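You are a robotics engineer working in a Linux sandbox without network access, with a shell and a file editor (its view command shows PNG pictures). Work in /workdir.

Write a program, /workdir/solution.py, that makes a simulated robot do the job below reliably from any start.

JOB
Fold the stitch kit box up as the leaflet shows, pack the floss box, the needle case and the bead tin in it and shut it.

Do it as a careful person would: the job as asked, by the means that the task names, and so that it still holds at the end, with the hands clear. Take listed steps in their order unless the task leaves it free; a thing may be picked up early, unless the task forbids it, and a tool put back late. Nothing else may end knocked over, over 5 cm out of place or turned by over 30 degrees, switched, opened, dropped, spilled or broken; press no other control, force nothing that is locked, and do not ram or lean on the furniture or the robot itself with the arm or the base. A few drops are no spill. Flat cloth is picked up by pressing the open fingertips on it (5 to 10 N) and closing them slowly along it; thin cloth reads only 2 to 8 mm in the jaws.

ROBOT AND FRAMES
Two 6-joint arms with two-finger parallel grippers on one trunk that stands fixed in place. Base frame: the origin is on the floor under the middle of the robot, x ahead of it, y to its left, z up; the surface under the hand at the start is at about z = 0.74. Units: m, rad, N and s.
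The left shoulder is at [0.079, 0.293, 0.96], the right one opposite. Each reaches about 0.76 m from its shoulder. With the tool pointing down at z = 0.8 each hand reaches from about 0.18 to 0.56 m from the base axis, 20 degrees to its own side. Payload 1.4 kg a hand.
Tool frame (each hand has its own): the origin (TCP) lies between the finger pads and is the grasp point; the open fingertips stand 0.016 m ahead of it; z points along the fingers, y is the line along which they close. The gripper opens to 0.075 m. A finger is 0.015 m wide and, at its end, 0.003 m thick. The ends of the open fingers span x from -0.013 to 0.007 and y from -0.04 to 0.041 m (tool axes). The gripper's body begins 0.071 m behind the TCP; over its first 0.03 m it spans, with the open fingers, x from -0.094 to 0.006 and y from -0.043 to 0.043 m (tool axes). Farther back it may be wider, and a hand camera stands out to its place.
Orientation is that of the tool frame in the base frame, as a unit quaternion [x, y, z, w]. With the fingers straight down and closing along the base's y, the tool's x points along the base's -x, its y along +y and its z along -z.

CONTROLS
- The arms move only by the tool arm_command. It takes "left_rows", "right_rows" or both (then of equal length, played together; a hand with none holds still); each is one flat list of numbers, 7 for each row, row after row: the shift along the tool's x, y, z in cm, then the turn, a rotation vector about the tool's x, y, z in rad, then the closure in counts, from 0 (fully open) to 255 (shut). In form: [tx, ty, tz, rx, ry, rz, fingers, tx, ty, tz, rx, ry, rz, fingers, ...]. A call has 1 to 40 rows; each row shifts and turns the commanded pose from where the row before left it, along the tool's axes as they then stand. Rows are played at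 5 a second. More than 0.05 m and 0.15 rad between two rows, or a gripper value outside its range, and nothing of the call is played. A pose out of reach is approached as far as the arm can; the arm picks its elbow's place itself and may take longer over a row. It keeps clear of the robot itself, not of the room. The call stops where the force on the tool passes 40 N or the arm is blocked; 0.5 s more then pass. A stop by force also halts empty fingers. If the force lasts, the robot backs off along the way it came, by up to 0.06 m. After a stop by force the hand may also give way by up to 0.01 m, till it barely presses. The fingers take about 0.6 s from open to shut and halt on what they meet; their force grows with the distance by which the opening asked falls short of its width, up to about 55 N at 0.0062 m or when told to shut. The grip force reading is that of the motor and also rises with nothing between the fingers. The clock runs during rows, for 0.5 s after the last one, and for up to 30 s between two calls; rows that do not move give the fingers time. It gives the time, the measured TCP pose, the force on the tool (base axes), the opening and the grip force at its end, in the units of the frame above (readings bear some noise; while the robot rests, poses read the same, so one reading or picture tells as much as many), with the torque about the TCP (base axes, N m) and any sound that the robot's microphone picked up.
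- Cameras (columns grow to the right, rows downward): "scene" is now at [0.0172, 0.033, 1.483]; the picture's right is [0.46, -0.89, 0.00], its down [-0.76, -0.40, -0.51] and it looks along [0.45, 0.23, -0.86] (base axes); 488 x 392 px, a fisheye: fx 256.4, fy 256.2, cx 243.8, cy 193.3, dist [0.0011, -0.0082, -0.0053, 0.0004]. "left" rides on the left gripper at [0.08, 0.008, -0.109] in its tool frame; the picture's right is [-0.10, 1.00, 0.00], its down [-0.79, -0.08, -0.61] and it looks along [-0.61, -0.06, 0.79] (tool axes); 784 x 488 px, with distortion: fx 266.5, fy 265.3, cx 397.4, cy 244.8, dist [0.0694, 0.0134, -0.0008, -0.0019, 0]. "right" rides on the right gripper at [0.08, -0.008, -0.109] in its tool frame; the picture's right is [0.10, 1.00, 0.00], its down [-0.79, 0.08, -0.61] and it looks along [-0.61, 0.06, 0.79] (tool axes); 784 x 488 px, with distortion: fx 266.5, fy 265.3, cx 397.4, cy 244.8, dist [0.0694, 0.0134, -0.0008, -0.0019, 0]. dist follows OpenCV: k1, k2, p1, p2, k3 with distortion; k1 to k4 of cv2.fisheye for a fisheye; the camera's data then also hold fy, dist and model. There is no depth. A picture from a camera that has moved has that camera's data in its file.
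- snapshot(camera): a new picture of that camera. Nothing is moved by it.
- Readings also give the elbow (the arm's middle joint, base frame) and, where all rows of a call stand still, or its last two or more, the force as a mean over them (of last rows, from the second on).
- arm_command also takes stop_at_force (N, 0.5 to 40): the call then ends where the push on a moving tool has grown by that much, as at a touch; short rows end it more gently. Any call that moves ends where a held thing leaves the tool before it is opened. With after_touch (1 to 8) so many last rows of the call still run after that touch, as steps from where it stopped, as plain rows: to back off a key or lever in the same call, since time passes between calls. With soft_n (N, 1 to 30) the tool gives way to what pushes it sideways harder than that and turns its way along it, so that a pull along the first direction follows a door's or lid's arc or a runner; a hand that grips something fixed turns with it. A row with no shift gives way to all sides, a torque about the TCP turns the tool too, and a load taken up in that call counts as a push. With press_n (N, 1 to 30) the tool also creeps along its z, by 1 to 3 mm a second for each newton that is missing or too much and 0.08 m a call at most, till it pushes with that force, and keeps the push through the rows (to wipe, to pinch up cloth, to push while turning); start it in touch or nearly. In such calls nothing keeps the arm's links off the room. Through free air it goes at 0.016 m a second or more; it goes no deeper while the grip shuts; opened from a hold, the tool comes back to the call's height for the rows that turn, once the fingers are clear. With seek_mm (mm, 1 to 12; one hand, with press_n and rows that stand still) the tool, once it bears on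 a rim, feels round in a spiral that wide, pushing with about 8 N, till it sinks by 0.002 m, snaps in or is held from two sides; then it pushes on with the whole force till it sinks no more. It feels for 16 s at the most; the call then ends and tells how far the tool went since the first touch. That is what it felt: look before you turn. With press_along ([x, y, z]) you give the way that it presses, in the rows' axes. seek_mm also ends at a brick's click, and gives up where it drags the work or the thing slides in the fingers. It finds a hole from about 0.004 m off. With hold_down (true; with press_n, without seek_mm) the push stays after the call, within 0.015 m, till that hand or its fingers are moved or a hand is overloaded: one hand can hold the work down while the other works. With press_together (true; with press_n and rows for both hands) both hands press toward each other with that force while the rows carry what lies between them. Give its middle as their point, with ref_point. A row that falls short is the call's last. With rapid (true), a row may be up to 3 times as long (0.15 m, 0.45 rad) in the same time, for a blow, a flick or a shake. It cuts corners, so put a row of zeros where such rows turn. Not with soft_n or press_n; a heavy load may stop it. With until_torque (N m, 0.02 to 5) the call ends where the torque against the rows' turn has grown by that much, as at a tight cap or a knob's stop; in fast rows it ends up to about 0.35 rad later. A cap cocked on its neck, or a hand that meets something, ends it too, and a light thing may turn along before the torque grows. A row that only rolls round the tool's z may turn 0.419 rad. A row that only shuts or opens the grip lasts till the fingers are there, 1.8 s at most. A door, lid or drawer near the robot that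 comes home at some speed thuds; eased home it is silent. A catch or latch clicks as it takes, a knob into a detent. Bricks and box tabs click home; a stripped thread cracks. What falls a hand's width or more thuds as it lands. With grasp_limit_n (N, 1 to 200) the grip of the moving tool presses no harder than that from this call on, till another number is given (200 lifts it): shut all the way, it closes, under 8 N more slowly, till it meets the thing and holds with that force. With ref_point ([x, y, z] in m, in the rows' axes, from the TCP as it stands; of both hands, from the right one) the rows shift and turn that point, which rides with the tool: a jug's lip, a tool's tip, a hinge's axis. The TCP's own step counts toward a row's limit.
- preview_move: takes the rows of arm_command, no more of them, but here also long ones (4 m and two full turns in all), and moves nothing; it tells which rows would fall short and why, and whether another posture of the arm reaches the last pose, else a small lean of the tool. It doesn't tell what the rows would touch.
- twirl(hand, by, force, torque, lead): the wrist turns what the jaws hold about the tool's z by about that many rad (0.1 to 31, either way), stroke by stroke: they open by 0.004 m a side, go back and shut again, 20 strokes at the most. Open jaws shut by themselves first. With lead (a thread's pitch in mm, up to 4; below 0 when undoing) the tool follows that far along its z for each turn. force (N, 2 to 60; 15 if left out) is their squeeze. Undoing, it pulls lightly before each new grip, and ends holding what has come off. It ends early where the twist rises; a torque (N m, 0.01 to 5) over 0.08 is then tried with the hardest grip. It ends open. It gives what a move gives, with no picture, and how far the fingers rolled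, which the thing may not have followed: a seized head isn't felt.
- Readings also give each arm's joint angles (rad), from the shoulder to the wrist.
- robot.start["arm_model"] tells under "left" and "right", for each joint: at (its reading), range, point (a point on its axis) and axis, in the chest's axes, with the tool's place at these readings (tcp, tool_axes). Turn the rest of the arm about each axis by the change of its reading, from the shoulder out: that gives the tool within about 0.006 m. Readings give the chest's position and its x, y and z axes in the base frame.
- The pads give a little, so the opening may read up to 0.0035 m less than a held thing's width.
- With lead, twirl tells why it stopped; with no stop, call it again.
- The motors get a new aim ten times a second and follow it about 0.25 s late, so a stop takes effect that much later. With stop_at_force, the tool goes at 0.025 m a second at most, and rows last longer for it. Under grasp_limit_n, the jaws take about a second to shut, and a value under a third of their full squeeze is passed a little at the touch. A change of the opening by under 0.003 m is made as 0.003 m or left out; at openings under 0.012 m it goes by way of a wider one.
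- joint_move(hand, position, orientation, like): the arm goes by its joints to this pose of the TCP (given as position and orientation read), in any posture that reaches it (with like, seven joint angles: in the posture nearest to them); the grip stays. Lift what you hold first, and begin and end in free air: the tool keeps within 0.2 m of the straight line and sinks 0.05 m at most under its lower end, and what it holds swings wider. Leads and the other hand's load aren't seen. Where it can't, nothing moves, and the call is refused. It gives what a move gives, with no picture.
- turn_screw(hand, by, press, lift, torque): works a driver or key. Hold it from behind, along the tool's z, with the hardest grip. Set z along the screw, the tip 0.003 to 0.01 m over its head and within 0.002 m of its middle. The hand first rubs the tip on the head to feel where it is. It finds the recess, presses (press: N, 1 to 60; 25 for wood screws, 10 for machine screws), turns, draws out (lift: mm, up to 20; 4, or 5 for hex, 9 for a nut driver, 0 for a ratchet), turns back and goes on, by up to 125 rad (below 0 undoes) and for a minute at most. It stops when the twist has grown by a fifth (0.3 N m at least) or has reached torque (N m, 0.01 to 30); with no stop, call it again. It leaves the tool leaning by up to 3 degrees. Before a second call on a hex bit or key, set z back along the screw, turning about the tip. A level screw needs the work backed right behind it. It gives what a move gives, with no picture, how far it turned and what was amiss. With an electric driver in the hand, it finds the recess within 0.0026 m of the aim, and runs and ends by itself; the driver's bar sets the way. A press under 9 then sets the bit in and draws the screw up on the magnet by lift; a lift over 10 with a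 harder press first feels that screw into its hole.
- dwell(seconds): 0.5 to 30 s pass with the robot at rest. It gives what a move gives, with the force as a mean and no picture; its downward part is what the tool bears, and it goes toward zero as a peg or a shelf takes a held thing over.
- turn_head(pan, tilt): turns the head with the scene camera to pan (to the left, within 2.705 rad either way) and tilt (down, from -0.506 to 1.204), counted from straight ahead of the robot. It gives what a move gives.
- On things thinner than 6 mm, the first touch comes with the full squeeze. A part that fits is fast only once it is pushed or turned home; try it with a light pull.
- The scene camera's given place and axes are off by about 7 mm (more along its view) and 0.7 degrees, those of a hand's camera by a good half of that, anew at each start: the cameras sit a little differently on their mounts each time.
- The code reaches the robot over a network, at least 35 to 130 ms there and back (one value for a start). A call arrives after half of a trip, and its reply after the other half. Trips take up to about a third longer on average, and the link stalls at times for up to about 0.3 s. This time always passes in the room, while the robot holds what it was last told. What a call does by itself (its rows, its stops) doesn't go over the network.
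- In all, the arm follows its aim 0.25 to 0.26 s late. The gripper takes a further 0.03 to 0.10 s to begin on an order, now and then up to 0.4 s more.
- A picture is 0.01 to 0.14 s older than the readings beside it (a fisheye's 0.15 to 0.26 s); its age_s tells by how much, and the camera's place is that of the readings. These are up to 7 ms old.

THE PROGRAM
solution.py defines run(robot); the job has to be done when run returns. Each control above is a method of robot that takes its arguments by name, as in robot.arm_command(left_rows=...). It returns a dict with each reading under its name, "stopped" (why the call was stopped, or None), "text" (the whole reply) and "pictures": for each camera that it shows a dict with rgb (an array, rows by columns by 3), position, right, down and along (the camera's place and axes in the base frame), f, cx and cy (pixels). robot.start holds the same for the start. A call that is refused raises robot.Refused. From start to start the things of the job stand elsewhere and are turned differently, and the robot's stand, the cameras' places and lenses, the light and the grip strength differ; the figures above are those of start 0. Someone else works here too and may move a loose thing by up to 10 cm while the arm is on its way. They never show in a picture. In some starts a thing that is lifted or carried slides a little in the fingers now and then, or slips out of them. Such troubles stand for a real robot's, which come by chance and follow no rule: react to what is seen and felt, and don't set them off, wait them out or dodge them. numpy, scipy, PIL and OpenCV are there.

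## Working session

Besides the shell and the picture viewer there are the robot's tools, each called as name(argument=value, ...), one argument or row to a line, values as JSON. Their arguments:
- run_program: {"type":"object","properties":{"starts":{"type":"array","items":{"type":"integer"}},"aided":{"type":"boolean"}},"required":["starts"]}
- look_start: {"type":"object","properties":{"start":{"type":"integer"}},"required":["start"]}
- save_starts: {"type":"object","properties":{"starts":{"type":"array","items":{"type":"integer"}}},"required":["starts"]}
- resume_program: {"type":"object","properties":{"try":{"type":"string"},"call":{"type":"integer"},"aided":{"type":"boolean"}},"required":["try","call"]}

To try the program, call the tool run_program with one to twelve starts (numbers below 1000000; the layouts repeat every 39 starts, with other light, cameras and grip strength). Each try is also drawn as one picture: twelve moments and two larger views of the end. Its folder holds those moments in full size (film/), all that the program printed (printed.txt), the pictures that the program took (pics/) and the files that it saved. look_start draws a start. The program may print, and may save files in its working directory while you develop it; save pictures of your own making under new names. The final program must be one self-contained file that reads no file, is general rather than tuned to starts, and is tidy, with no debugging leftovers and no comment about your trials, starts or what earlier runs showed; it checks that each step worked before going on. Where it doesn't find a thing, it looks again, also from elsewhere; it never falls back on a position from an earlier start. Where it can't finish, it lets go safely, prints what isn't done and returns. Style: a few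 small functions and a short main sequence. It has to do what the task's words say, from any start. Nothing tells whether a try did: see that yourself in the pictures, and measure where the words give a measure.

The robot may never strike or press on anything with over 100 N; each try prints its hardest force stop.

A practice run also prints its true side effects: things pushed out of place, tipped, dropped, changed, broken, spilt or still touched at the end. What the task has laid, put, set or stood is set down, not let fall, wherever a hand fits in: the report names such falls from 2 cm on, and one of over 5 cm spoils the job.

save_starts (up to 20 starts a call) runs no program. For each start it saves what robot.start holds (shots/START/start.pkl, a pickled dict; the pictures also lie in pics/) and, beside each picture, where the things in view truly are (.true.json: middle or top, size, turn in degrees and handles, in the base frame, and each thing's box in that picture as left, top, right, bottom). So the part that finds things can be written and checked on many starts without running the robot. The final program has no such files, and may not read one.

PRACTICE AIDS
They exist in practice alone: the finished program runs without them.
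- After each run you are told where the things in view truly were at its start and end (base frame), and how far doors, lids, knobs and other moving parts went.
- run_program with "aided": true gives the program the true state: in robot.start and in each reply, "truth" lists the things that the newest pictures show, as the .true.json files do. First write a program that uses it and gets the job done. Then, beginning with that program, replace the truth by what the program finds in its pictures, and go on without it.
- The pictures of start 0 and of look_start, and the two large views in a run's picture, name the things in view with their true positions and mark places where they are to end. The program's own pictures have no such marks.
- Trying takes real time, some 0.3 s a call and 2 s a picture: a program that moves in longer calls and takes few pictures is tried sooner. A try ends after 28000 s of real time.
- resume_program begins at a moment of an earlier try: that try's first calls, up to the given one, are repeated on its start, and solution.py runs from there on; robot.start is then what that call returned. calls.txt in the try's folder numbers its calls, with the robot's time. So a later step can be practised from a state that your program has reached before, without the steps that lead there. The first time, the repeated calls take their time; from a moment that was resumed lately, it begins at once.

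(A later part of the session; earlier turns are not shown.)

```bash
cd /workdir; cat src/b_vis.py
```

```text
# ---------------------------------------------------------------- pictures
class View:
    """A picture, undistorted and white-balanced, with its camera's place."""

    def __init__(self, picture, pivot=None):
        rgb = picture['rgb']
        h, w = rgb.shape[:2]
        K = np.array([[picture['f'], 0, picture['cx']], [0, picture['fy'], picture['cy']], [0, 0, 1.0]])
        fisheye = picture['model'] == 'fisheye'
        self.f = picture['f'] * (1.5 if fisheye else 1)
        self.size = (2 * w, 2 * h) if fisheye else (w, h)
        self.centre = np.array(self.size) / 2
        pinhole = np.array([[self.f, 0, self.centre[0]], [0, self.f, self.centre[1]], [0, 0, 1]])
        undistort = cv2.fisheye.initUndistortRectifyMap if fisheye else cv2.initUndistortRectifyMap
        maps = undistort(K, np.array(picture['dist'], float), np.eye(3), pinhole, self.size, cv2.CV_32FC1)
        rgb = cv2.remap(cv2.GaussianBlur(rgb.astype(np.float32), (0, 0), 0.6), *maps, cv2.INTER_LINEAR)
        axes = np.column_stack([picture[k] for k in ('right', 'down', 'along')])
        self.read = frame(Rotation.from_matrix(axes).as_matrix(), np.array(picture['position']) * 1000 - TABLE_Z * Z)
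        self.pivot = self.read[:3, 3] if pivot is None else pivot
        self.spread = np.array([7, 7, 9, 0.7, 0.7, 0.7] if fisheye else [8, 8, 8, 4, 4, 4])
        self.prior = np.zeros(6)
        self.error = np.zeros(6)
        self.rgb = rgb / self.white(rgb)
        r, g, b = cv2.split(self.rgb)
        self.light = (r + g + b) / 3
        brown = np.minimum(r - b, 2.6 * np.minimum(g - b, r - g + 0.02)) / (self.light + 0.03)
        self.card = np.clip((brown - 0.16) / 0.12, -1, 1)
        self.card[self.card < 0] *= np.clip((self.light[self.card < 0] - 0.27) / 0.15, 0, 1)

    def white(self, rgb):
        """The colour of the bare table."""
        pixels = np.mgrid[:self.size[0]:4, :self.size[1]:4].reshape(2, -1).T
        sample = rgb[pixels[:, 1], pixels[:, 0]]
        total = sample.sum(1)
        grey = (np.ptp(sample, axis=1) < 0.07 * total) & (total > 30)
        ahead = grey & (abs(self.ground(pixels) - (450, 0, 0)) < (280, 480, 1)).all(1)
        if ahead.sum() > 0.3 * grey.sum():
            grey = ahead
        return np.median(sample[grey & (total >= np.percentile(total[grey], 75))], 0)

    def correction(self):
        """The motion from where the camera is read to where it truly is."""
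        turn = Rotation.from_rotvec(np.radians(self.error[3:])).as_matrix()
        return frame(p=self.error[:3]) @ about(turn, self.pivot)

    def pose(self):
        return self.correction() @ self.read

    def project(self, points):
        q = apply(np.linalg.inv(self.pose()), points)
        return q[:, :2] / np.maximum(q[:, 2:], 1) * self.f + self.centre, q

    def ground(self, pixels, height=0.0):
        """Where the rays through these pixels meet a level plane."""
        T = self.pose()
        rays = np.column_stack([(np.asarray(pixels) - self.centre) / self.f, np.ones(len(pixels))]) @ T[:3, :3].T
        return T[:3, 3] + rays * ((height - T[2, 3]) / np.minimum(rays[:, 2:], -1e-3))

    def inside(self, pixels, margin=2):
        return ((pixels > margin) & (pixels < np.array(self.size) - 1 - margin)).all(-1)


def lookup(image, pixels):
    pixels = np.asarray(pixels, np.float32).reshape(len(pixels), -1, 2)
    return cv2.remap(image, pixels[..., 0], pixels[..., 1], cv2.INTER_LINEAR)


def table_edge(view, start, outward, span):
    """How far from a point the table ends in a level direction: where its light drops most."""
    steps = np.arange(0, 330, 4)
    points = np.array([start + a * np.cross(outward, Z) + b * outward for a in np.arange(-span, span, 10) for b in steps])
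    pixels = view.project(points)[0].reshape(-1, len(steps), 2)
    light = np.percentile(lookup(view.light, pixels), 70, axis=0)
    drop = light[:-4] - light[4:]
    return steps[2 + np.argmax(drop > min(0.12, 0.8 * drop.max()))] + 4


def rim_samples(outline, spacing=5.0):
    """Points along both faces' edges of a panel, and the edges' directions."""
    points, tangents = [], []
    for a, b in zip(np.array(outline), np.roll(outline, -1, 0)):
        n = max(1, int(np.linalg.norm(b - a) / spacing))
        for z in (0, CARD):
            points += [[*(a + (b - a) * (i + 0.5) / n), z] for i in range(n)]
            tangents += [[*unit(b - a), 0]] * n
    return np.array(points), np.array(tangents)


RIMS = {name: rim_samples(panel[3]) for name, panel in PANELS.items()}
RIMS['base'] = tuple(np.vstack(parts) for parts in zip(RIMS['base'], *[rim_samples(slot, 4) for slot in SLOTS]))
CORNERS = {name: np.array([(*p, z) for p in panel[3] for z in (0, CARD)]) for name, panel in PANELS.items()}


def ancestors(name):
    return [name] + ancestors(PANELS[name][0]) if name else []


def silhouette(view, frames):
    """The pixels that the card would cover."""
    mask = np.zeros(view.size[::-1], np.uint8)
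    for name, T in frames.items():
        pixels, q = view.project(apply(T, np.vstack([CORNERS[name], RIMS[name][0]])))
        pixels = pixels[q[:, 2] > 15]
        if len(pixels) > 2:
            cv2.fillConvexPoly(mask, cv2.convexHull((pixels * 16).astype(np.int32)), 1, shift=4)
        if name == 'base':
            for slot in SLOTS:
                faces = [view.project(apply(T, [(*p, z) for p in slot])) for z in (0, CARD)]
                if min(q[:, 2].min() for _, q in faces) > 15:
                    area, hole = cv2.intersectConvexConvex(*[pixels.astype(np.float32) for pixels, _ in faces])
                    if area > 20:
                        cv2.fillConvexPoly(mask, (hole * 16).astype(np.int32), 0, shift=4)
    return mask.astype(np.float32)


def outline_offsets(view, frames, reach):
    """Seek the card's outline across the model's. Gives, for each point of it: its panel, its
    place, the pixels that it moves per mm, the pixels that it is off and the variance of that."""
    mask = silhouette(view, frames)
    names = np.concatenate([[i] * len(RIMS[name][0]) for i, name in enumerate(frames)])
    points = np.vstack([apply(T, RIMS[name][0]) for name, T in frames.items()])
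    tangents = np.vstack([RIMS[name][1] @ T[:3, :3].T for name, T in frames.items()])
    pixels, q = view.project(points)
    along = view.project(points + tangents)[0] - pixels
    normals = along[:, ::-1] * (1, -1) / (np.linalg.norm(along, axis=1, keepdims=True) + 1e-9)
    ahead, behind = (lookup(mask, pixels + s * 1.5 * normals)[:, 0] for s in (1, -1))
    normals *= np.sign(behind - ahead)[:, None]
    steps = np.arange(-reach, reach) + 0.5
    lines = pixels[:, None] + steps[:, None] * normals[:, None]
    keep = (q[:, 2] > 30) & view.inside(pixels) & (abs(behind - ahead) > 0.7)
    if not keep.any():
        return None
    names, points, q, normals, lines = (a[keep] for a in (names, points, q, normals, lines))
    covered = lookup(mask, lines) > 0.5
    room = np.minimum(*[np.cumprod(half, 1)[:, 2:].sum(1) for half in
                        (covered[:, reach - 1::-1] | (steps[reach:] < 2), ~covered[:, reach:] | (steps[reach:] < 2))]) + 2
    seen = lookup(view.card, lines) * (abs(steps) < room[:, None])
    score = np.cumsum(np.pad(seen, ((0, 0), (1, 0))), 1) * 1.5
    chance = np.exp(score - score.max(1, keepdims=True))
    chance /= chance.sum(1, keepdims=True)
    places = np.arange(-reach, reach + 1)
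    offsets = chance @ places
    variance = chance @ places ** 2 - offsets ** 2
    clear = (score.max(1) - np.maximum(score[:, 0], score[:, -1]) > 1.5) & (room > min(reach / 2, 12) - 1)
    slope = np.column_stack([normals, -(normals * q[:, :2]).sum(1) / q[:, 2]]) * view.f / q[:, 2:]
    return tuple(a[clear] for a in (names, points, slope @ view.pose()[:3, :3].T, offsets, variance))


class Box:
    """What is known of the box: its place on the table and the angle of each fold."""

    def __init__(self, place):
        self.place = np.array(place, float)
        self.tilt = 0.0
        self.folds = dict.fromkeys(CREASES, 0.0)

    def frames(self, folds=None, tilt=None):
        tipped = about(rot(X, self.tilt if tilt is None else tilt), -73 * Y)
        return panel_frames(flat_frame(*self.place) @ tipped, {**self.folds, **(folds or {})})

    def search(self, view, turns=range(0, 360, 5), cell=5):
        """Find the place afresh, by laying the outline over a plan of the table."""
        xs, ys = np.arange(-100, 1000, cell), np.arange(-700, 800, cell)
        plan = lookup(view.card, view.project(np.array([(x, y, 0) for x in xs for y in ys]))[0].reshape(len(xs), -1, 2))
        half, eye, best = 320 // cell, view.pose()[:3, 3], -np.inf
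        for yaw in turns:
            shape = np.zeros((2 * half + 1,) * 2, np.uint8)
            for name, T in panel_frames(flat_frame(*self.place[:2], yaw), self.folds).items():
                points = apply(T, CORNERS[name])
                shadow = (eye + (points - eye) * eye[2] / (eye[2] - points[:, 2:]))[:, :2] - self.place[:2]
                cv2.fillConvexPoly(shape, cv2.convexHull(np.round(shadow[:, ::-1] / cell + half).astype(np.int32)), 1)
            pattern = 1.5 * shape - 0.5 * cv2.dilate(shape, np.ones((7, 7)))
            _, score, _, (j, i) = cv2.minMaxLoc(cv2.matchTemplate(plan, pattern.astype(np.float32), cv2.TM_CCORR))
            if score > best:
                best, place, share = score, (xs[i + half], ys[j + half], wrap(yaw)), score / shape.sum()
        self.place = np.array(place, float)
        return share

    def agreement(self, views, folds=None):
        """How well the card's shape, with these folds, agrees with pictures."""
        return sum((silhouette(view, self.frames(folds)) * view.card).sum() for view in views)

    def scan(self, views, name, angles):
        """Set a fold to that of these angles which agrees best with the pictures."""
        expected = self.folds[name]
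        self.folds[name] = float(max(angles, key=lambda angle: self.agreement(views, {name: angle}) - 3 * abs(angle - expected)))

    def missing(self, view):
        """The share of the card's shape in which a picture shows bare table."""
        shape = silhouette(view, self.frames()) > 0
        bare = (view.card < -0.5) & (np.ptp(view.rgb, axis=2) < 0.12)
        return (bare & shape).sum() / (((bare | (view.card > 0.5)) & shape).sum() + 1)

    def fit(self, views, moved=(5, 5, 3), loose=None, reaches=(48, 32, 24, 16, 10, 6, 6, 4, 4)):
        """Fit the place, the folds in `loose` (name: spread) and the cameras' errors to pictures."""
        loose = loose or {}
        spread = np.concatenate([moved, list(loose.values())] + [v.spread for v in views])
        prior = np.concatenate([self.place, [self.folds[n] for n in loose]] + [v.prior for v in views])
        state = np.concatenate([prior[:3 + len(loose)]] + [v.error for v in views])
        for reach in reaches:
            frames = self.frames()
            rows = [r for r in (self.equations(frames, v, i, len(views), loose, reach) for i, v in enumerate(views)) if r]
            if not rows:
                return 0
            J, offsets, variance = (np.concatenate(part) for part in zip(*rows))
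            step = np.zeros(len(state))
            for _ in range(6):
                scale = variance + (reach / 5) ** 2
                weight = 0.1 / scale / (1 + (offsets - J @ step) ** 2 / scale) ** 2
                step = np.linalg.solve(J.T @ (J * weight[:, None]) + np.diag(spread ** -2.0),
                                       J.T @ (weight * offsets) + (prior - state) / spread ** 2)
            state += step
            self.place = state[:3].copy()
            self.folds.update(zip(loose, state[3:]))
            for view, error in zip(views, state[3 + len(loose):].reshape(-1, 6)):
                view.error = error.copy()
        return int((abs(offsets - J @ step) < 2).sum())

    def equations(self, frames, view, index, count, loose, reach):
        found = outline_offsets(view, frames, reach)
        if found is None:
            return None
        names, points, slope, offsets, variance = found

        def turning(point):
            return np.cross(points - point, slope) * np.pi / 180

        columns = [slope[:, :2], turning(frames['base'][:3, 3])[:, 2]]
        for name in loose:
            point, axis, _ = crease(name)
            carried = np.array([name in ancestors(n) for n in frames])[names]
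            columns.append(turning(apply(frames[name], point)) @ (frames[name][:3, :3] @ axis) * carried)
        cameras = np.zeros((len(points), count, 6))
        cameras[:, index] = -np.column_stack([slope, turning(view.pivot + view.error[:3])])
        return np.column_stack(columns + [cameras.reshape(len(points), 6 * count)]), offsets, variance


class Item:
    """A thing to pack. It is known by its colour, and gripped across its width."""

    def __init__(self, name, size, colour, slot, is_round=False):
        self.name, self.colour, self.slot, self.is_round = name, colour, slot, is_round
        length, self.width, self.height = size
        self.radius = length / 2 if is_round else np.hypot(length, self.width) / 2
        if is_round:
            self.shapes = [np.array([rot(Z, a) @ (self.radius - 1, 0, self.height) for a in range(0, 360, 15)])]
        else:  # lying flat, or on its side
            block = np.array([(x, y, z) for x in (-0.5, 0.5) for y in (-0.5, 0.5) for z in (0, 1)])
            self.shapes = [block * size, block * (length, self.height, self.width)]
        self.corners = self.shapes[0]
        self.place = None

    def find(self, view, floor=0.0):
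        """Its place (x, y, yaw), if the picture shows it whole, standing at this height."""
        mask = (self.colour(*cv2.split(view.rgb)) > 0.11 * view.light + 0.025).astype(np.uint8)
        _, labels, stats, centres = cv2.connectedComponentsWithStats(cv2.morphologyEx(mask, cv2.MORPH_CLOSE, np.ones((5, 5))))
        ways = np.array([polar(X, a)[::2] for a in range(0, 360, 10)])
        for label in 1 + np.argsort(-stats[1:, cv2.CC_STAT_AREA])[:6]:
            middle = view.ground([centres[label]], floor + 0.8 * self.height)
            if stats[label, cv2.CC_STAT_AREA] < 40 or not (150 < middle[0, 0] < 820 and abs(middle[0, 1]) < 620):
                continue
            scale = view.project(middle)[1][0, 2] / view.f
            extent = (np.argwhere(labels == label)[:, ::-1] @ ways.T).max(0)

            def misfit(state, corners):
                pixels = view.project(apply(flat_frame(*state[:3]), corners) + floor * Z)[0]
                return ((pixels @ ways.T).max(0) - extent) * scale + state[3]

            for corners in self.shapes:
                fits = [least_squares(misfit, [*middle[0, :2], yaw, 0], loss='cauchy', max_nfev=30, args=[corners]) for yaw in (0, 60, 120)]
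                best = min(fits, key=lambda fit: fit.cost)
                if np.percentile(abs(best.fun), 80) < 1.5 + 0.5 * scale and abs(best.x[3]) < 2 + 1.5 * scale:
                    self.corners = corners
                    return best.x[:3]
        return None


def make_items():
    """The things to pack, each with its place (u, v) in the box."""
    return [Item('floss box', (75, 42, 20), lambda r, g, b: np.minimum(r - g, 2 * (b - g)), (-33, 31)),
            Item('needle case', (60, 32, 17), lambda r, g, b: b - np.maximum(r, g), (0, -22)),
            Item('bead tin', (44, 44, 18), lambda r, g, b: g - np.maximum(r, b), (40, 31), is_round=True)]
```

```bash
cd /workdir; cat src/d_job.py src/e_items.py
```

```text
# ---------------------------------------------------------------- looking and moving about
# Places (x, y, yaw) of the box at which both hands reach it.
CROSSWISE = 390, 60, 0
PACKING = 400, -20, 8


class Bench:
    """The table with the box and the items on it, as the robot sees and moves them."""

    def __init__(self, robot):
        self.rig = Rig(robot)
        self.left, self.right = self.rig.hands
        self.box = Box((400, 100, 0))
        self.items = make_items()
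        self.near_edge = self.right_edge = None
        self.grip = None  # the right hand's pose in box axes, while it holds the front wall

    def go(self, paths, **options):
        """Move hands through lists of (true pose, gap[, force pushed with])."""
        self.rig.play({hand: [(hand.aim_for(step[0], *step[2:]), step[1]) for step in path] for hand, path in paths.items()}, **options)

    def at(self, u, v, z=0.0):
        return apply(flat_frame(*self.box.place), (u, v, z))

    def hinge(self, name):
        """The middle of a panel's crease as it lies, and the way out from it."""
        point, _, out = crease(name)
        T = self.box.frames()[PANELS[name][0]]
        return apply(T, point), T[:3, :3] @ out

    def park(self, *hands):
        self.go({hand: [(pose((330, 260 * hand.side, 150), leaning(-Y * hand.side, 10)), 75)] for hand in hands}, speed=45)

    def stand_aside(self, *hands):
        """Take hands out of the head camera's view of the table."""
        self.go({hand: [(pose((200, 470 * hand.side, 200), -Z, rot(Z, 30 * hand.side) @ Y), 75)] for hand in hands}, speed=45, turn=8)

    def withdraw(self):
        """Set down what is held, let go of it and take both hands clear."""
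        for hand in self.rig.hands:
            if hand is self.right and self.grip is not None:
                self.shift(self.box.place)
            elif hand.gap == 0 and hand.width > 25:
                self.go({hand: [(raised(hand.true(), 8 - hand.tip()[2]), 0)]}, speed=10)
            T, gap = hand.true(), min(75, hand.width + 25) if hand.width > 1 else 0
            back = T @ frame(p=-60 * Z)
            self.go({hand: [(T, gap)] * 3 + [(back, gap), (raised(back, max(0, 150 - back[2, 3])), gap)]}, speed=20)
        self.grip = None
        self.park(*self.rig.hands)

    def look(self, *cameras, moved=(8, 8, 4), loose=None, unknown=None):
        """Fit the box to new pictures from hands, or from the head (None). `loose` gives the
        spread of folds that may be a little off, `unknown` the angles that others may have."""
        views = [self.rig.view(hand) for hand in cameras]
        before, loose = self.box.place, dict(loose or {})
        for name, angles in (unknown or {}).items():
            self.box.scan(views, name, angles)
            self.box.fit(views, moved, loose)
            self.box.scan(views, name, angles)
            loose[name] = 6
        support = self.box.fit(views, moved, loose)
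        seen(self, cameras, views, support, loose)
        check(all(self.box.missing(view) < 0.15 for hand, view in zip(cameras, views) if hand), 'the box is not seen where it was')
        for hand, view in zip(cameras, views):
            if hand:
                hand.error = view.error
        check(apart(before, self.box.place) < 30, 'the box has moved')
        return views

    def find_box(self, spread=40):
        """Seek the box all over the table, turned by up to `spread` from how it was."""
        view = self.rig.view()
        share = self.box.search(view, self.box.place[2] + np.arange(-spread, spread, 5))
        support = self.box.fit([view], reaches=(16, 10, 6, 4, 4))
        seen(self, [None], [view], support, None, f'share {share:.2f}')
        check(share > 0.35, 'the box is not seen')
        return view

    def survey(self):
        """Find the table's edges and the blank, and learn how the cameras sit."""
        self.stand_aside(*self.rig.hands)
        self.rig.note(self.rig.robot.turn_head(pan=0.0, tilt=1.1))
        view = self.find_box(180)
        self.near_edge = 450 - table_edge(view, np.array([450, -100, 0]), -X, 280)
        self.right_edge = -330 - table_edge(view, np.array([480, -330, 0]), -Y, 130)
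        self.park(*self.rig.hands)
        for hand in self.rig.hands:
            for _ in range(4):
                if self.rig.find_mount(hand):
                    break
                self.go({hand: [(frame(p=(35, -15 * hand.side, 0)) @ hand.true(), 75)]})
        self.rig.head_error = self.look(None, *self.rig.hands, moved=(15, 15, 4))[0].error
        note('edges', self.near_edge, self.right_edge, 'mounts', self.left.mount, self.right.mount)

    # ---- moving the box
    def touch_pose(self, hand, point):
        """Fingertips on a point, leaning away from the other hand, and outward as far as the reach asks."""
        lean = np.clip((np.linalg.norm(hand.away(point)) - 400) / 4.5, 0, 50)
        roll = np.interp(point[0], (250, 310), (-35 * hand.side, 0))
        return pose(point, leaning(hand.away(point), lean) - 0.35 * hand.side * Y, rot(Z, -roll) @ Y)

    def drag(self, goal, spots):
        """Slide the blank to a place with fingertips pressed on it. spots: hand -> (u, v)"""
        start = self.box.place
        way = np.array([*(goal[:2] - start[:2]), wrap(goal[2] - start[2])])
        places = [start + share * way for share in np.linspace(0, 1, 2 + int(abs(way[2]) / 15))]
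        tracks = {hand: [self.touch_pose(hand, apply(flat_frame(*place), (*spot, CARD))) for place in places] for hand, spot in spots.items()}
        self.go({hand: [(raised(track[0], 60), 0)] for hand, track in tracks.items()}, speed=40)
        self.look(next(iter(spots)))
        self.go({hand: [(track[0], 0), (track[0], 0, -5 * Z)] + [(B, 0, -5 * Z + 3.5 * (B - A)[:3, 3] / (apart(A[:, 3], B[:, 3]) + 1)) for A, B in zip(track, track[1:])]
                 for hand, track in tracks.items()}, speed=15)
        show(self, 'dragged', *spots)
        self.go({hand: [(track[-1], 0), (raised(track[-1], 60), 0)] for hand, track in tracks.items()})
        self.box.place = places[-1]
        self.find_box()

    def turn_blank(self, goal):
        """Turn the flat blank by two opposite ears, in strokes that keep the hands side by side."""
        for _ in range(8):
            place, left = self.box.place, wrap(goal[2] - self.box.place[2])
            if abs(left) < 8 and apart(goal, place) < 20:
                return
            middle = np.array([goal[0], goal[1] + 110 * (left < -40)])  # keeps the lid's sweep off the items
            if abs(place[1] - middle[1]) > 150 or place[1] > 220 or place[1] < middle[1] - 50 and left < -40:
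                hand = self.left if place[1] > -50 else self.right
                self.park(self.right if hand is self.left else self.left)
                self.drag(np.array([*middle, place[2]]), {hand: (0, 45)})
                continue
            strokes = []
            for spot in ((110, 95), (-110, 95), (110, -95), (-110, -95)):
                bearing = wrap(np.degrees(np.arctan2(spot[1], spot[0])) + place[2] - 90)
                if abs(bearing) < 60:
                    turn = np.clip(bearing + left, -55, 55) - bearing
                    strokes.append((abs(left - turn) + 0.1 * abs(bearing + turn / 2), turn, spot))
            _, turn, spot = min(strokes)
            self.drag(np.array([*middle, place[2] + turn]), {self.left: spot, self.right: -np.array(spot)})
        raise Setback('the blank does not slide')

    def take(self, hand, grip):
        """Grip an upright wall. grip: the hand's pose in box axes."""
        self.go({hand: [(raised(flat_frame(*self.box.place) @ grip, 55), 45)]}, speed=40)
        self.look(hand)
        T = flat_frame(*self.box.place) @ grip
        self.go({hand: [(T, 45), (T, 0)]}, speed=20, wait=3, grasp_limit_n=30)
        show(self, 'gripped', hand)
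        check(0.8 < hand.width < 16, 'the wall is not in the fingers')

    def release(self, hand):
        T = hand.true()
        self.go({hand: [(T, 40)] * 2 + [(raised(T, 60), 40)]}, speed=20)

    def slide(self, hand, grip, goal, tilt=0):
        """Slide the gripped box to a place, and tip it onto its front edge."""
        start, path = np.r_[self.box.place, self.box.tilt], []
        way = np.array([*(goal[:2] - start[:2]), wrap(goal[2] - start[2]), tilt - start[3]])
        for share in np.linspace(0, 1, 2 + int(abs(way[2:]).max() / 12))[1:]:
            self.box.place, self.box.tilt = (start + share * way)[:3], (start + share * way)[3]
            path.append((self.box.frames()['base'] @ grip, 0))
        self.go({hand: path + [(*path[-1], -4 * Z)]}, speed=20, turn=5)
        show(self, 'slid', hand)

    def bring(self, goal):
        """See that the box, with its front not yet folded, stands at a place."""
        goal = np.array(goal, float)
        sides = [s for s in (1, -1) if self.box.folds['side', s] > 60]
        if not sides:
            self.turn_blank(goal)
        elif apart(goal, self.box.place) > 25 or abs(wrap(goal[2] - self.box.place[2])) > 10:
            hand, other = self.rig.hands[::sides[0]]
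            s = min(sides, key=lambda s: np.linalg.norm(hand.away(self.at(90 * s, 0))))
            grip = pose((90 * s, 0, 20), leaning(-Y, 15), X)
            self.park(other)
            self.take(hand, grip)
            self.slide(hand, grip, goal)
            self.release(hand)
            self.look(None, hand, moved=(15, 15, 10), loose={('side', s): 5 for s in sides})

    def shift(self, goal, tilt=0):
        """Hold the box by its folded front wall with the right hand, and slide it to a place."""
        if self.grip is None:
            self.take(self.right, pose((-20, -68, 18)))
            self.grip = pose((-20, -68, 18))
        self.slide(self.right, self.grip, np.array(goal, float), tilt)

    def set_free(self):
        if self.grip is not None:
            self.release(self.right)
            self.grip = None

    def hold(self, hand, u, v):
        """Press the card down at a point; gives the hand's pose."""
        def finger():
            return pose(self.at(u, v, CARD), leaning(-Y * hand.side, 25) + self.touch_pose(hand, self.at(u, v))[0, 2] * X)

        self.go({hand: [(raised(finger(), 65), 0)]}, speed=40)
        self.look(hand)
        self.go({hand: [(finger(), 0), (finger(), 0, -18 * Z)]}, speed=14)
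        return finger()

    def let_go(self, hand, held):
        self.go({hand: [(held, 0), (raised(held, 70), 0)]})


# ---------------------------------------------------------------- the items
class Packer(Bench):
    """Moves the items out of the way, and later into the box, with the right hand."""

    def floor(self, place):
        """The height on which a thing stands there."""
        u, v, _ = apply(np.linalg.inv(flat_frame(*self.box.place)), (*place[:2], 0))
        return CARD * (abs(u) < 86 and abs(v) < 72)

    def find_items(self, *items):
        """Find items from the head, or else with the right hand's camera from here and there."""
        self.stand_aside(*self.rig.hands)
        view, lost = self.rig.view(), list(items)
        for spot in (self.box.place[:2], (400, -250), (520, -130), (330, -400), None):
            for item in lost[:]:
                place = item.find(view)
                if place is not None:
                    item.place = place
                    lost.remove(item)
            show_items(self, 'found', view)
            if not lost:
                return
            check(spot is not None, f'the {lost[0].name} is not seen')
            self.go({self.right: [(pose((*spot, 170), leaning(self.right.away(spot), 20)), 75)]}, speed=45)
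            view = self.rig.view(self.right, sure=True)

    def hover(self, item, T, gap):
        """Go over an item, and make sure from there that it is still in its place."""
        self.go({self.right: [(raised(T, 130), gap), (raised(T, 55), gap)]}, speed=45, turn=8)
        view = self.rig.view(self.right, sure=True)
        place = item.find(view, self.floor(item.place))
        show_items(self, f'hover {place} lean {np.degrees(np.arccos(-T[2, 2])):.0f}', view)
        check(place is not None and apart(place, item.place) < 25, f'the {item.name} is not where it was')
        # The more the hand leans, the less its camera can be trusted.
        return frame(p=0.5 * T[2, 2] ** 4 * (place - item.place) * (1, 1, 0)) @ T

    def in_store(self, place, margin=0):
        """Whether a place is on the table, clear of the folding and in easy reach."""
        return (place[0] > max(295, self.near_edge + 25) + margin and self.right_edge + 20 + margin < place[1] < -248 - margin
                and np.linalg.norm(self.right.away(place)) < 490 - margin)

    def store_spot(self, item, nearest=0, sliding=False):
        """The best spot for an item: clear of the others (if it slides, on the way there too)."""
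        def cost(spot):
            way = np.linspace(item.place[:2], spot, 20)
            total = 0.15 * apart(item.place, spot) + 0.5 * max(spot[1], -370) - 0.3 * abs(spot[0] - 425) + 5 * max(0, nearest - spot[0])
            for other in self.items:
                if other is not item:
                    distances = np.linalg.norm(way - other.place[:2], axis=1)
                    total += 3 * max(0, 115 - distances[-1]) + 3 * sliding * max(0, item.radius + other.radius + 10 - distances.min())
            return total

        return min([(x, y) for x in range(300, 560, 10) for y in range(-480, -240, 10) if self.in_store((x, y), 25)], key=cost)

    def grasp_pose(self, item):
        """The hand's pose for gripping an item across its width, or None if it is out of reach."""
        point = np.array([*item.place[:2], self.floor(item.place) + 5])
        natural = np.cross(Z, unit(self.right.away(point)))

        def merit(closing):
            fingers = [point + s * (item.width / 2 + 16) * closing for s in (-1, 1)]
            room = min(apart(finger, other.place) - other.radius for finger in fingers for other in self.items if other is not item)
            return min(room, 15) + 30 * closing @ natural

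        turns = [rot(Z, turn) @ natural for turn in range(-80, 81, 20)] if item.is_round else [rot(Z, item.place[2] + turn) @ Y for turn in (0, 180)]
        closing = max(turns, key=merit)
        for lean in (0, 12, -20, 24, 34, 41):
            T = pose(point, rot(closing, -lean) @ -Z, closing)
            if self.right.reaches(T) and self.right.reaches(raised(T, 55)):
                return T
        return None

    def draw_near(self, item):
        """Slide an item that can't be gripped where it lies, with a fingertip on its top."""
        def fingertip(point):
            away = self.right.away(point)
            return pose(point, leaning(away, np.clip((np.linalg.norm(away) - 430) / 5.5, 0, 58)), away)

        start = self.hover(item, fingertip((*item.place[:2], item.corners[:, 2].max())), 0)
        way = unit([*self.store_spot(item, sliding=True) - item.place[:2], 0])
        length = np.clip(np.linalg.norm(self.right.away(item.place)) - 500, 50, 110)
        end = frame(p=length * way) @ start
        self.go({self.right: [(start, 0), (start, 0, -9 * Z)]}, speed=10)
        self.go({self.right: [(start, 0, 3 * way - 9 * Z), (end, 0, 3 * way - 9 * Z)]}, speed=8)
        show(self, f'to {end[:3, 3]}', self.right, world=True)
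        end = frame(end[:3, :3], self.right.tip())
        self.go({self.right: [(end, 0), (raised(end, 110), 0)]}, speed=15)

    def pick_up(self, item):
        """Grip and lift an item; gives the hand's pose at the grip."""
        for _ in range(5):
            T = self.grasp_pose(item)
            if T is not None:
                break
            self.draw_near(item)
            self.find_items(item)
        check(T is not None, f'the {item.name} is out of reach')
        gap = item.width + 28
        T = self.hover(item, T, gap)
        self.go({self.right: [(raised(T, 25), gap), (T, gap), (T, gap), (T, 0)]}, speed=12, wait=4, grasp_limit_n=20)
        show(self, 'grasped', self.right, world=True)
        check(12 < self.right.width < item.width + 8, f'the {item.name} is not in the fingers')
        self.go({self.right: [(raised(T, 30), 0)]}, speed=12, laden=True)
        return T

    def set_down(self, item, T):
        check(self.right.width > 12, f'the {item.name} has slipped out')
        self.go({self.right: [(raised(T, 30), 0), (T, 0), (T, 0, -3 * Z)]}, speed=10, wait=1, laden=True)
        show(self, 'down', self.right)
        gap = self.right.width + 12
        self.go({self.right: [(T, gap)] * 4 + [(raised(T, 85), gap)]}, speed=15)

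    def clear_place(self):
        """Put the items that are in the way, or hard to reach, aside on the right."""
        for _ in range(6):
            self.find_items(*self.items)
            waiting = [item for item in self.items if not self.in_store(item.place)]
            if not waiting:
                return
            item = min(waiting, key=lambda item: apart(item.place, (400, -380)))
            lean = np.degrees(np.arcsin(self.pick_up(item)[2, 0]))
            spot = self.store_spot(item, 320 - 3 * lean)
            closing = np.cross(Z, unit(self.right.away(spot)))
            T = pose((*spot, 5), rot(closing, lean) @ -Z, closing)
            self.go({self.right: [(raised(T, 30), 0)]}, speed=25, laden=True)
            self.set_down(item, T)
        raise Setback('the items are still in the way')

    def is_packed(self, item):
        """Whether an item lies in the box, clear of where the lid's wings and flap go."""
        u, v, _ = apply(np.linalg.inv(flat_frame(*self.box.place)) @ flat_frame(*item.place), item.corners).T
        return abs(u).max() < 79 and -48 < v.min() and v.max() < 68

    def pack(self, item):
        """Set an item down at its place in the box."""
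        if self.grip is not None or apart(self.box.place, PACKING) > 25:
            self.shift(PACKING)
            self.set_free()
        self.find_items(item)
        lean = np.degrees(np.arcsin(self.pick_up(item)[2, 0]))

        def over(u, v, height):
            return flat_frame(*self.box.place) @ pose((u, v, height + 5), rot(Y, lean) @ -Z)

        u, v = item.slot
        way = [over(u, v, 60)] if self.floor(item.place) else [over(u, -140, 60), over(u, v, 60)]
        self.go({self.right: [(T, 0) for T in way]}, speed=20, laden=True)
        view = self.look(self.right)[0]
        held = item.find(view, self.right.tip()[2] - 5)
        show_items(self, f'held {held} {self.right.tip()}', view)
        if held is not None:
            u += np.clip((self.right.tip() - held) @ rot(Z, self.box.place[2]) @ X, -25, 25)
        self.set_down(item, over(u, v, CARD))
        view = self.look(self.right)[0]
        place = item.find(view, CARD)
        show_items(self, f'packed {place}', view)
        check(place is not None, f'the {item.name} is not seen in the box')
        item.place = place
        check(self.is_packed(item), f'the {item.name} lies askew')
```

```bash
cd /workdir; cat src/f_fold.py src/g_main.py
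```

```text
# ---------------------------------------------------------------- folding
class Job(Packer):
    """The folds, in the leaflet's order. Creases spring back, so each is bent well past square."""

    def lift_edge(self, hand, holder, held, name, length, lifting, top):
        """Raise a flat panel's edge: push a finger pad against it and carry it up by friction."""
        gap, push = 20, 10

        def finger(point):
            T = pose(point, leaning(-out, 12), out * np.sign(out[1]))
            return frame(p=-T[:3, 1] * np.sign(out[1]) * gap / 2) @ T

        hinge, out = self.hinge(name)
        self.go({hand: [(finger(hinge + (length + 14) * out + 30 * Z), gap)]}, speed=40)
        self.look(hand)
        hinge, out = self.hinge(name)
        edge = hinge + length * out - CARD / 2 * Z
        self.go({hand: [(finger(edge + 11 * out + 8 * Z), gap), (finger(edge + 10 * out), gap, -3 * Z), (finger(edge), gap, -3 * Z - push * out)],
                 holder: [(held, 0, -18 * Z)] * 2 + [(held, 0, -18 * Z + 0.6 * push * out)]}, speed=9)
        show(self, 'in', hand, holder)
        self.go({hand: [(finger(hinge + length * polar(out, a)), gap, min(lifting, a / 2) * polar(out, a + 90) - push * polar(out, a)) for a in (5, 13, 25, top)]}, speed=3)
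        show(self, 'up', hand, holder)
        corner = hand.tip() + gap / 2 * out - hinge
        angle = np.degrees(np.arctan2(corner[2], corner @ out))
        self.go({hand: [(finger(hinge + (length + 12) * polar(out, angle)), gap), (finger(edge + 20 * out + 38 * Z), gap)], holder: [(held, 0, -18 * Z)]}, speed=15)

    def fold_over(self, hand, name, angle=150):
        """Go under a raised side with the shut fingers and push it over."""
        hinge, out = self.hinge(name)

        def finger(point):
            return pose(point, leaning(-out, 42), out * np.sign(out[1]))

        def pushing(a, force):
            return finger(hinge + 35 * polar(out, a) - 4 * polar(out, a + 90)), 0, force * polar(out, a + 90)

        self.go({hand: [(finger(hinge + 68 * out + 25 * Z), 0)]})
        self.go({hand: [(finger(hinge + 62 * out + 2 * Z), 0), (finger(hinge + 35 * out + 2 * Z), 0, -Z - 2 * out)] +
                 [pushing(a, 6.5) for a in (*range(20, angle - 10, 25), angle)]}, speed=8)
        for force in (10, 13, 16, 19, 22):
            tip = hand.tip() - hinge
            if np.degrees(np.arctan2(tip[2], tip @ out)) % 360 > angle + 1:
                break
            self.go({hand: [pushing(angle, force)]}, speed=4)
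        show(self, 'over', hand)
        self.rig.dwell(6)
        self.go({hand: [(finger(hinge + 35 * polar(out, 100)), 0), (finger(hinge + 45 * out + 70 * Z), 0)]}, speed=20)

    def fold_side(self, s):
        name, (hand, holder) = ('side', s), self.rig.hands[::s]
        self.bring((np.clip(self.near_edge + 150, 378, 480), 0, 90))
        self.go({hand: [(pose(self.at(s * 160, 0, 80), leaning(-Y * hand.side, 12)), 0)]}, speed=40)
        held = self.hold(holder, -s * 15, 0)
        if self.box.folds[name] < 50:
            self.lift_edge(hand, holder, held, name, 47.9, 6.5, 50)
        self.fold_over(hand, name)
        self.let_go(holder, held)
        self.box.folds.update({name: 88, ('front ear', s): -36, ('back ear', s): -36})
        self.look(None, holder, hand, unknown={name: range(0, 130, 6)})
        check(self.box.folds[name] > 80, 'the side springs back')

    def swing_ear(self, hand, name, angle):
        """Swing an ear in round its upright crease, with the shut fingers as a peg."""
        def peg(turn, lift=0, force=0):
            T = self.box.frames()[PANELS[name][0]]
            point, _, out = crease(name)
            root = apply(T, point + name[1] * 113 * X)
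            radial, onward = (T[:3, :3] @ polar(out, a) for a in (turn, turn + 90))
            lean = np.degrees(np.arcsin(np.clip((np.linalg.norm(hand.away(root)) - 440) / 186, 0, 0.8)))
            along = leaning(hand.away(root), lean) - 0.15 * hand.side * Y
            return pose(root + 38 * radial - 10 * onward + lift * Z, along, rot(Z, -hand.side * 25 * (root[0] < 330)) @ Y), 0, force * onward

        self.go({hand: [peg(-60, 50)]}, speed=40)
        self.look(hand)
        self.go({hand: [peg(-60, 45), peg(-60)] + [peg(a, 0, 2) for a in (-35, -10, 15, 40, 60, *range(85, angle - 10, 25), angle)]}, speed=12)
        show(self, 'ear', hand)
        self.rig.dwell(3.5)
        self.go({hand: [peg(0.75 * angle, 5), peg(0.45 * angle, 15), peg(0.45 * angle, 50)]}, speed=20)
        self.box.folds[name] = 84
        self.look(None, hand, unknown={name: range(-36, 100, 12)})
        check(self.box.folds[name] > 50, 'the ear stays out')

    def fold_front_ear(self, s):
        self.bring(CROSSWISE)
        self.take(self.left, pose((s * 87, 48, 24), leaning(-Y, 30), X))
        self.box.folds['side', s] = 90
        self.swing_ear(self.right, ('front ear', s), 138)
        self.release(self.left)

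    def fork(self, inward, z, lean, gap, push=(0, 0)):
        """A step that sets the right hand's outer fingertip so far inward of the front crease,
        leaning inward, and pushing inward and up with a force."""
        hinge, out = self.hinge('front')
        T = pose(hinge - inward * out + (z - hinge[2]) * Z, leaning(-out, lean), -out)
        return frame(p=T[:3, 1] * gap / 2) @ T, gap, -push[0] * out + push[1] * Z

    def raise_front(self, held):
        """Break the front crease: lift the edge, go under it and push the wall up."""
        self.lift_edge(self.right, self.left, held, 'front', 99.3, 4, 25)
        self.go({self.right: [self.fork(-122, 28, 42, 0)]})
        self.go({self.right: [self.fork(inward, z, 42, 0, push) for inward, z, push in (
            (-115, 4, (0, 0)), (-84, 4, (1, 0)), (-58, 18, (2, 1)), (-36, 32, (3, 3)), (-20, 42, (4, 1.5)), (-8, 44, (4, 0)))]}, speed=10)
        show(self, 'f70', self.right)
        self.go({self.right: [self.fork(-55, 28, 42, 0), self.fork(-100, 20, 48, 0)]}, speed=20)
        self.box.folds.update(front=20, top=28)
        self.look(None, self.left, unknown={'front': range(0, 70, 8)})

    def roll_front(self):
        """Hold the front wall up with one finger, roll the inner wall over with the other, and squeeze."""
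        for steps in ([(-115, 14, 55, 58), (-70, 14, 55, 58), (-35, 22, 55, 58, (1, 0)), (-18, 25, 55, 58, (1.5, -1))],
                      [(-9, 25, 48, 56, (2, -2)), (-6, 25, 35, 50, (2, -3)), (-5, 24, 20, 42, (2, -5))],
                      [(-4, 20, 5, 36, (1, -7)), (-3, 8, 0, 33, (0, -9))]):
            self.go({self.right: [self.fork(*step) for step in steps]}, speed=10, turn=5)
            show(self, 'roll', self.right)
        for gap in (24, 14):
            self.go({self.right: [self.fork(-1.5, 9, 0, gap)]}, speed=3, wait=5, grasp_limit_n=50)
            show(self, f'gap{gap}', self.right)

    def hook_tabs(self, held):
        """Draw the inner wall's foot to the slots with a finger pad, and push it down into them."""
        out = self.hinge('front')[1]
        for steps in ([(9, 4, 0), (24, 4, 0), (24, 10, 0), (24, 16, 0)], [(20, 16, 8), (16, 16, 14), (12, 13, 16)], [(10, 9, 14), (10, 4, 6)]):
            self.go({self.right: [self.fork(-20, z, -5, 28, (-outward, -down)) for z, outward, down in steps],
                     self.left: [(held, 0, -22 * Z - 0.5 * outward * out) for _, outward, _ in steps]}, speed=5, wait=1)
            show(self, 'hook', self.right, self.left)
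        self.go({self.right: [self.fork(-12, 12, 0, 34), self.fork(-12, 70, 0, 34)], self.left: [(held, 0, -18 * Z)]}, speed=15)

    def seat_front(self):
        """Press on the top of the double wall to push its tabs home."""
        top = pose(self.at(0, -67, 52), leaning(Y, 3), -X)
        self.go({self.right: [(raised(top, 25), 30)]})
        self.look(self.right)
        top = pose(self.at(0, -67, 52), leaning(Y, 3), -X)
        self.go({self.right: [(raised(top, 12), 30), (top, 30), (top, 30, -22 * Z)]}, speed=8, wait=3)
        show(self, 'seated', self.right)
        self.go({self.right: [(top, 30), (raised(top, 40), 30)]})

    def fold_front(self):
        self.bring(CROSSWISE)
        self.go({self.right: [(pose(self.at(0, -170, 100), leaning(Y, 12)), 20)]}, speed=40)
        held = self.hold(self.left, 0, 20)
        for _ in range(3):
            if self.box.folds['front'] < 24:
                self.raise_front(held)
        check(self.box.folds['front'] > 24, 'the front stays flat')
        self.roll_front()
        self.hook_tabs(held)
        self.let_go(self.left, held)
        self.park(self.left)
        views = [self.rig.view(), self.rig.view(self.right)]
        locked, sprung = dict(front=90, top=88, inner=92), dict(front=50, top=55, inner=35)
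        self.box.folds.update(max(locked, sprung, key=lambda folds: self.box.agreement(views, folds)))
        note('locked', self.box.agreement(views, locked), 'sprung', self.box.agreement(views, sprung), 'clicks', self.rig.clicks)
        check(self.box.folds['front'] == 90, 'the front springs open')
        self.box.folds.update({(name, s): 90 for name in ('side', 'front ear') for s in (-1, 1)})
        self.seat_front()
        check(self.rig.clicks, 'the tabs have not clicked home')

    def fold_back_ear(self, s):
        if apart(self.box.place, CROSSWISE) > 25:
            self.shift(CROSSWISE)
            self.set_free()
        held = self.hold(self.right, 0, -15)
        self.swing_ear(self.left, ('back ear', s), 145)
        self.let_go(self.right, held)

    def fold_back(self):
        """With the box tipped forward, grip lid and flap as one and turn them round the back crease."""
        def grip(back, gap, off=0, tilt=0):
            T = self.box.frames({'back': back, 'lid': 0}, tilt)['lid'] @ pose((0, 235 + off, CARD / 2), -Y, -Z)
            return about(rot(T[:3, 0], lag), T[:3, 3]) @ T, gap

        hand, tilt, lag = self.left, 40 - self.box.folds['back'] / 2, 0
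        self.go({hand: [(pose((380, 270, 260), leaning(-Y, 30)), 60)]}, speed=45)
        self.shift((420, -20, 20), tilt)
        self.go({hand: [grip(self.box.folds['back'], 60, 85, tilt)]})
        self.look(None, hand, loose={'back': 3})
        back = self.box.folds['back']
        self.go({hand: [grip(back, 60, 65, tilt), grip(back, 60, 0, tilt), grip(back, 0, 0, tilt)]}, speed=15, wait=5, grasp_limit_n=30)
        show(self, 'grip', hand, self.right)
        check(0.8 < hand.width < 6, 'the lid is not in the fingers')
        tilts = np.linspace(tilt, 0, 5)[1:]
        self.go({hand: [grip(back + tilt - t, 0, 2, t) for t in tilts], self.right: [(self.box.frames(tilt=t)['base'] @ self.grip, 0, -4 * Z) for t in tilts]}, speed=12, turn=4)
        self.box.tilt = 0
        self.go({hand: [grip(a, 0, 2) for a in np.linspace(back + tilt, 92, 6)[1:]]}, speed=15, turn=5)
        show(self, 'up', hand, self.right, snap=True)
        self.rig.dwell(8)
        self.go({hand: [grip(a, 0) for a in (80, 66, 52)] + [grip(52, 50)] * 3 + [grip(52, 50, 85)]}, speed=20)
        self.box.folds['back'] = 38
        self.look(None, hand, unknown={'back': range(0, 70, 6)})
        check(self.box.folds['back'] > 24, 'the back springs flat')

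    def fold_wing(self, s):
        """Grip a wing from the lid's end and twist it in round its crease."""
        hand, name = self.left, ('wing', s)

        def grip(turn, gap, off=0):
            return self.box.frames({name: turn})[name] @ pose((s * 111, 212 + off, CARD / 2), rot(Z, -s * 12) @ -Y, -s * Z), gap

        self.go({hand: [(raised(hand.true(), max(0, 240 - hand.tip()[2])), 50)]})
        self.shift((442, -20, 29), max(0, (42 if s > 0 else 60) - self.box.folds['back'] - self.box.folds['lid']))
        start = self.box.folds[name]
        self.go({hand: [grip(start, 60, 75)]})
        self.look(None, hand, loose={'back': 6, 'lid': 2})
        self.go({hand: [grip(start, 60, 40), grip(start, 60), grip(start, 0)]}, speed=15, wait=5, grasp_limit_n=30)
        show(self, 'grip', hand, self.right)
        check(0.8 < hand.width < 6, 'the wing is not in the fingers')
        self.go({hand: [grip(a, 0) for a in np.linspace(start, 160, 12)[1:]]}, speed=10, turn=6)
        show(self, 'twisted', hand, self.right, snap=True)
        self.rig.dwell(9)
        self.go({hand: [grip(a, 0) for a in (140, 120, 100, 90)] + [grip(90, 25)] * 3 + [grip(90, 25, 75)]}, speed=20)
        self.box.folds[name] = 90
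        self.look(None, hand, loose={'back': 6, 'lid': 2}, unknown={name: range(0, 130, 6)})
        check(self.box.folds[name] > 82, 'the wing springs back')

    def fold_flap(self):
        """Grip the flap and turn it in round its crease while the lid goes down."""
        def grip(back, turn, gap, off=0):
            return self.box.frames({'back': back, 'flap': turn})['flap'] @ pose((-30, 265 + off, CARD / 2), -Y, -Z), gap

        hand, start = self.left, self.box.folds['flap']
        self.go({hand: [(pose((380, 250, 260), leaning(-Y, 30)), 50)]})
        self.shift((385, 45, 0))
        self.go({hand: [grip(self.box.folds['back'], start, 50, 55)]})
        self.look(None, hand, loose={'back': 6, 'lid': 2})
        back = self.box.folds['back']
        self.go({hand: [grip(back, start, 50, 40), grip(back, start, 50), grip(back, start, 0)]}, speed=15, wait=5, grasp_limit_n=30)
        show(self, 'grip', hand, self.right)
        check(0.8 < hand.width < 6, 'the flap is not in the fingers')
        self.go({hand: [grip(*folds, 0) for folds in np.linspace((back, start), (15, 128), 11)[1:]]}, speed=10, turn=6)
        show(self, 'twisted', hand, self.right, snap=True)
        self.rig.dwell(9)
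        self.go({hand: [grip(*folds, 0) for folds in ((22, 108), (30, 92), (38, 78))] + [grip(38, 78, 40)] * 3 + [grip(38, 78, 40, 60)]}, speed=20)
        self.box.folds.update(back=26, flap=74)
        self.look(None, hand, loose={'back': 8, 'lid': 2}, unknown={'flap': range(0, 110, 6)})
        check(self.box.folds['flap'] > 60, 'the flap springs back')
        self.stand_aside(hand)

    def on_lid(self, back, lid, reach, press=0, forward=0):
        """A step that sets the shut fingertips on the outside of the lid, so far from its crease."""
        T = self.box.frames({'back': back, 'lid': lid})['lid']
        out = self.hinge('back')[1]
        return pose(apply(T, (0, 119.6 + reach, -1)), leaning(-out, np.interp(lid, (20, 70), (57, 25))), out), 0, press * T[:3, 2] - forward * out

    def shut_lid(self):
        """Push the back wall up and the lid over, while a finger on the front wall steers the flap in."""
        hand, guide = self.rig.hands
        if apart(self.box.place, PACKING) > 25:
            self.shift(PACKING)
            self.set_free()
        self.take(guide, pose((0, -68, 35)))
        held, out = flat_frame(*self.box.place) @ pose((0, -68, 35)), self.hinge('back')[1]
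        self.go({hand: [(pose((380, 330, 200), leaning(-Y, 30)), 0), self.on_lid(25, 0, 190)]}, speed=40)
        self.look(None, guide, loose={'back': 10})
        self.go({hand: [self.on_lid(back, 0, reach) for back, reach in ((4, 165), (5, 117), (25, 112), (40, 102), (55, 85))]}, speed=20)
        show(self, '55', hand, guide, snap=True)
        self.go({hand: [self.on_lid(70, 0, 82), self.on_lid(90, 0, 82, 1), self.on_lid(90, 12, 82, 2), self.on_lid(90, 24, 80, 2.5)], guide: [(held, 0, -4 * Z + out)]}, speed=12)
        show(self, 'lid24', hand, guide, snap=True)
        self.go({guide: [self.fork(-1.5, 35, 0, 23, (2, -1))] * 2 + [self.fork(-1.5, 36, 42, 23, (2, -1))]}, speed=8, turn=5)
        show(self, 'horn', hand, guide, snap=True)
        for lid, press, lean, gap in ((40, 2.5, 42, 23), (56, 2.5, 42, 23), (56, 2.5, 17, 19), (66, 5, 17, 19), (76, 7, 17, 19), (78, 10, 17, 19), (78, 13, 17, 19)):
            if hand.tip()[2] > 65:
                self.go({hand: [self.on_lid(90, lid, 80, press, 2 * (lid > 50))], guide: [self.fork(-1.5, 37, lean, gap, (2, -1))]}, speed=6, turn=3)
                show(self, f'{lid} {lean}', hand, guide, snap=True)
        check(hand.tip()[2] < 68, 'the lid does not go down')
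        self.go({guide: [self.fork(-3, 38, 17, 19), self.fork(-10, 62, 17, 19), self.fork(-30, 75, 25, 19)], hand: [self.on_lid(90, 80, 80, 6, 1)]}, speed=8)
        show(self, 'out', hand, guide, snap=True)
        for press in (3, 4.5, 6, 8, 11):
            if hand.tip()[2] > 50:
                self.go({hand: [self.on_lid(90, 90, 80, press, 1)]}, speed=3, wait=1)
                show(self, f'press{press}', hand)
        self.go({hand: [self.on_lid(90, 90, 80), (raised(self.on_lid(90, 90, 80)[0], 70), 0)]}, speed=10)
        self.rig.dwell(2)
        self.box.folds.update(back=90, lid=90, flap=90)
        self.look(None, guide, loose={'back': 3}, unknown={'lid': range(0, 100, 5)})
        check(self.box.folds['lid'] > 84, 'the lid springs open')


# ---------------------------------------------------------------- the job
def steps(job):
    floss_box, needle_case, bead_tin = job.items
    return [('look over the table', job.survey),
            ('make room', job.clear_place),
            ('fold up the left side', job.fold_side, -1),
            ('fold up the right side', job.fold_side, 1),
            ('fold in the right front ear', job.fold_front_ear, 1),
            ('fold in the left front ear', job.fold_front_ear, -1),
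            ('fold the front over the ears', job.fold_front),
            ('fold in the right back ear', job.fold_back_ear, 1),
            ('fold in the left back ear', job.fold_back_ear, -1),
            ('fold up the back', job.fold_back),
            ('fold in the right wing', job.fold_wing, 1),
            ('fold in the left wing', job.fold_wing, -1),
            ('fold in the flap', job.fold_flap),
            ('pack the floss box', job.pack, floss_box),
            ('pack the needle case', job.pack, needle_case),
            ('pack the bead tin', job.pack, bead_tin),
            ('shut the lid', job.shut_lid)]


def attempt(job, what, step, *arguments):
    """Do a step; after a setback let go, look for the box and begin the step again."""
    for again in range(4):
        try:
            if again:
                job.withdraw()
                job.find_box()
            step(*arguments)
            return True
        except (Setback, job.rig.robot.Refused) as trouble:
            print(f'Setback ({what}): {trouble}')
    return False


def run(robot):
    job = Job(robot)
    to_do = steps(job)
    while to_do and attempt(job, *to_do[0]):
        to_do.pop(0)
    attempt(job, 'take the hands clear', job.withdraw)
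    print('Not done: ' + '; '.join(step[0] for step in to_do) if to_do else 'The box is folded, packed and shut.')
```

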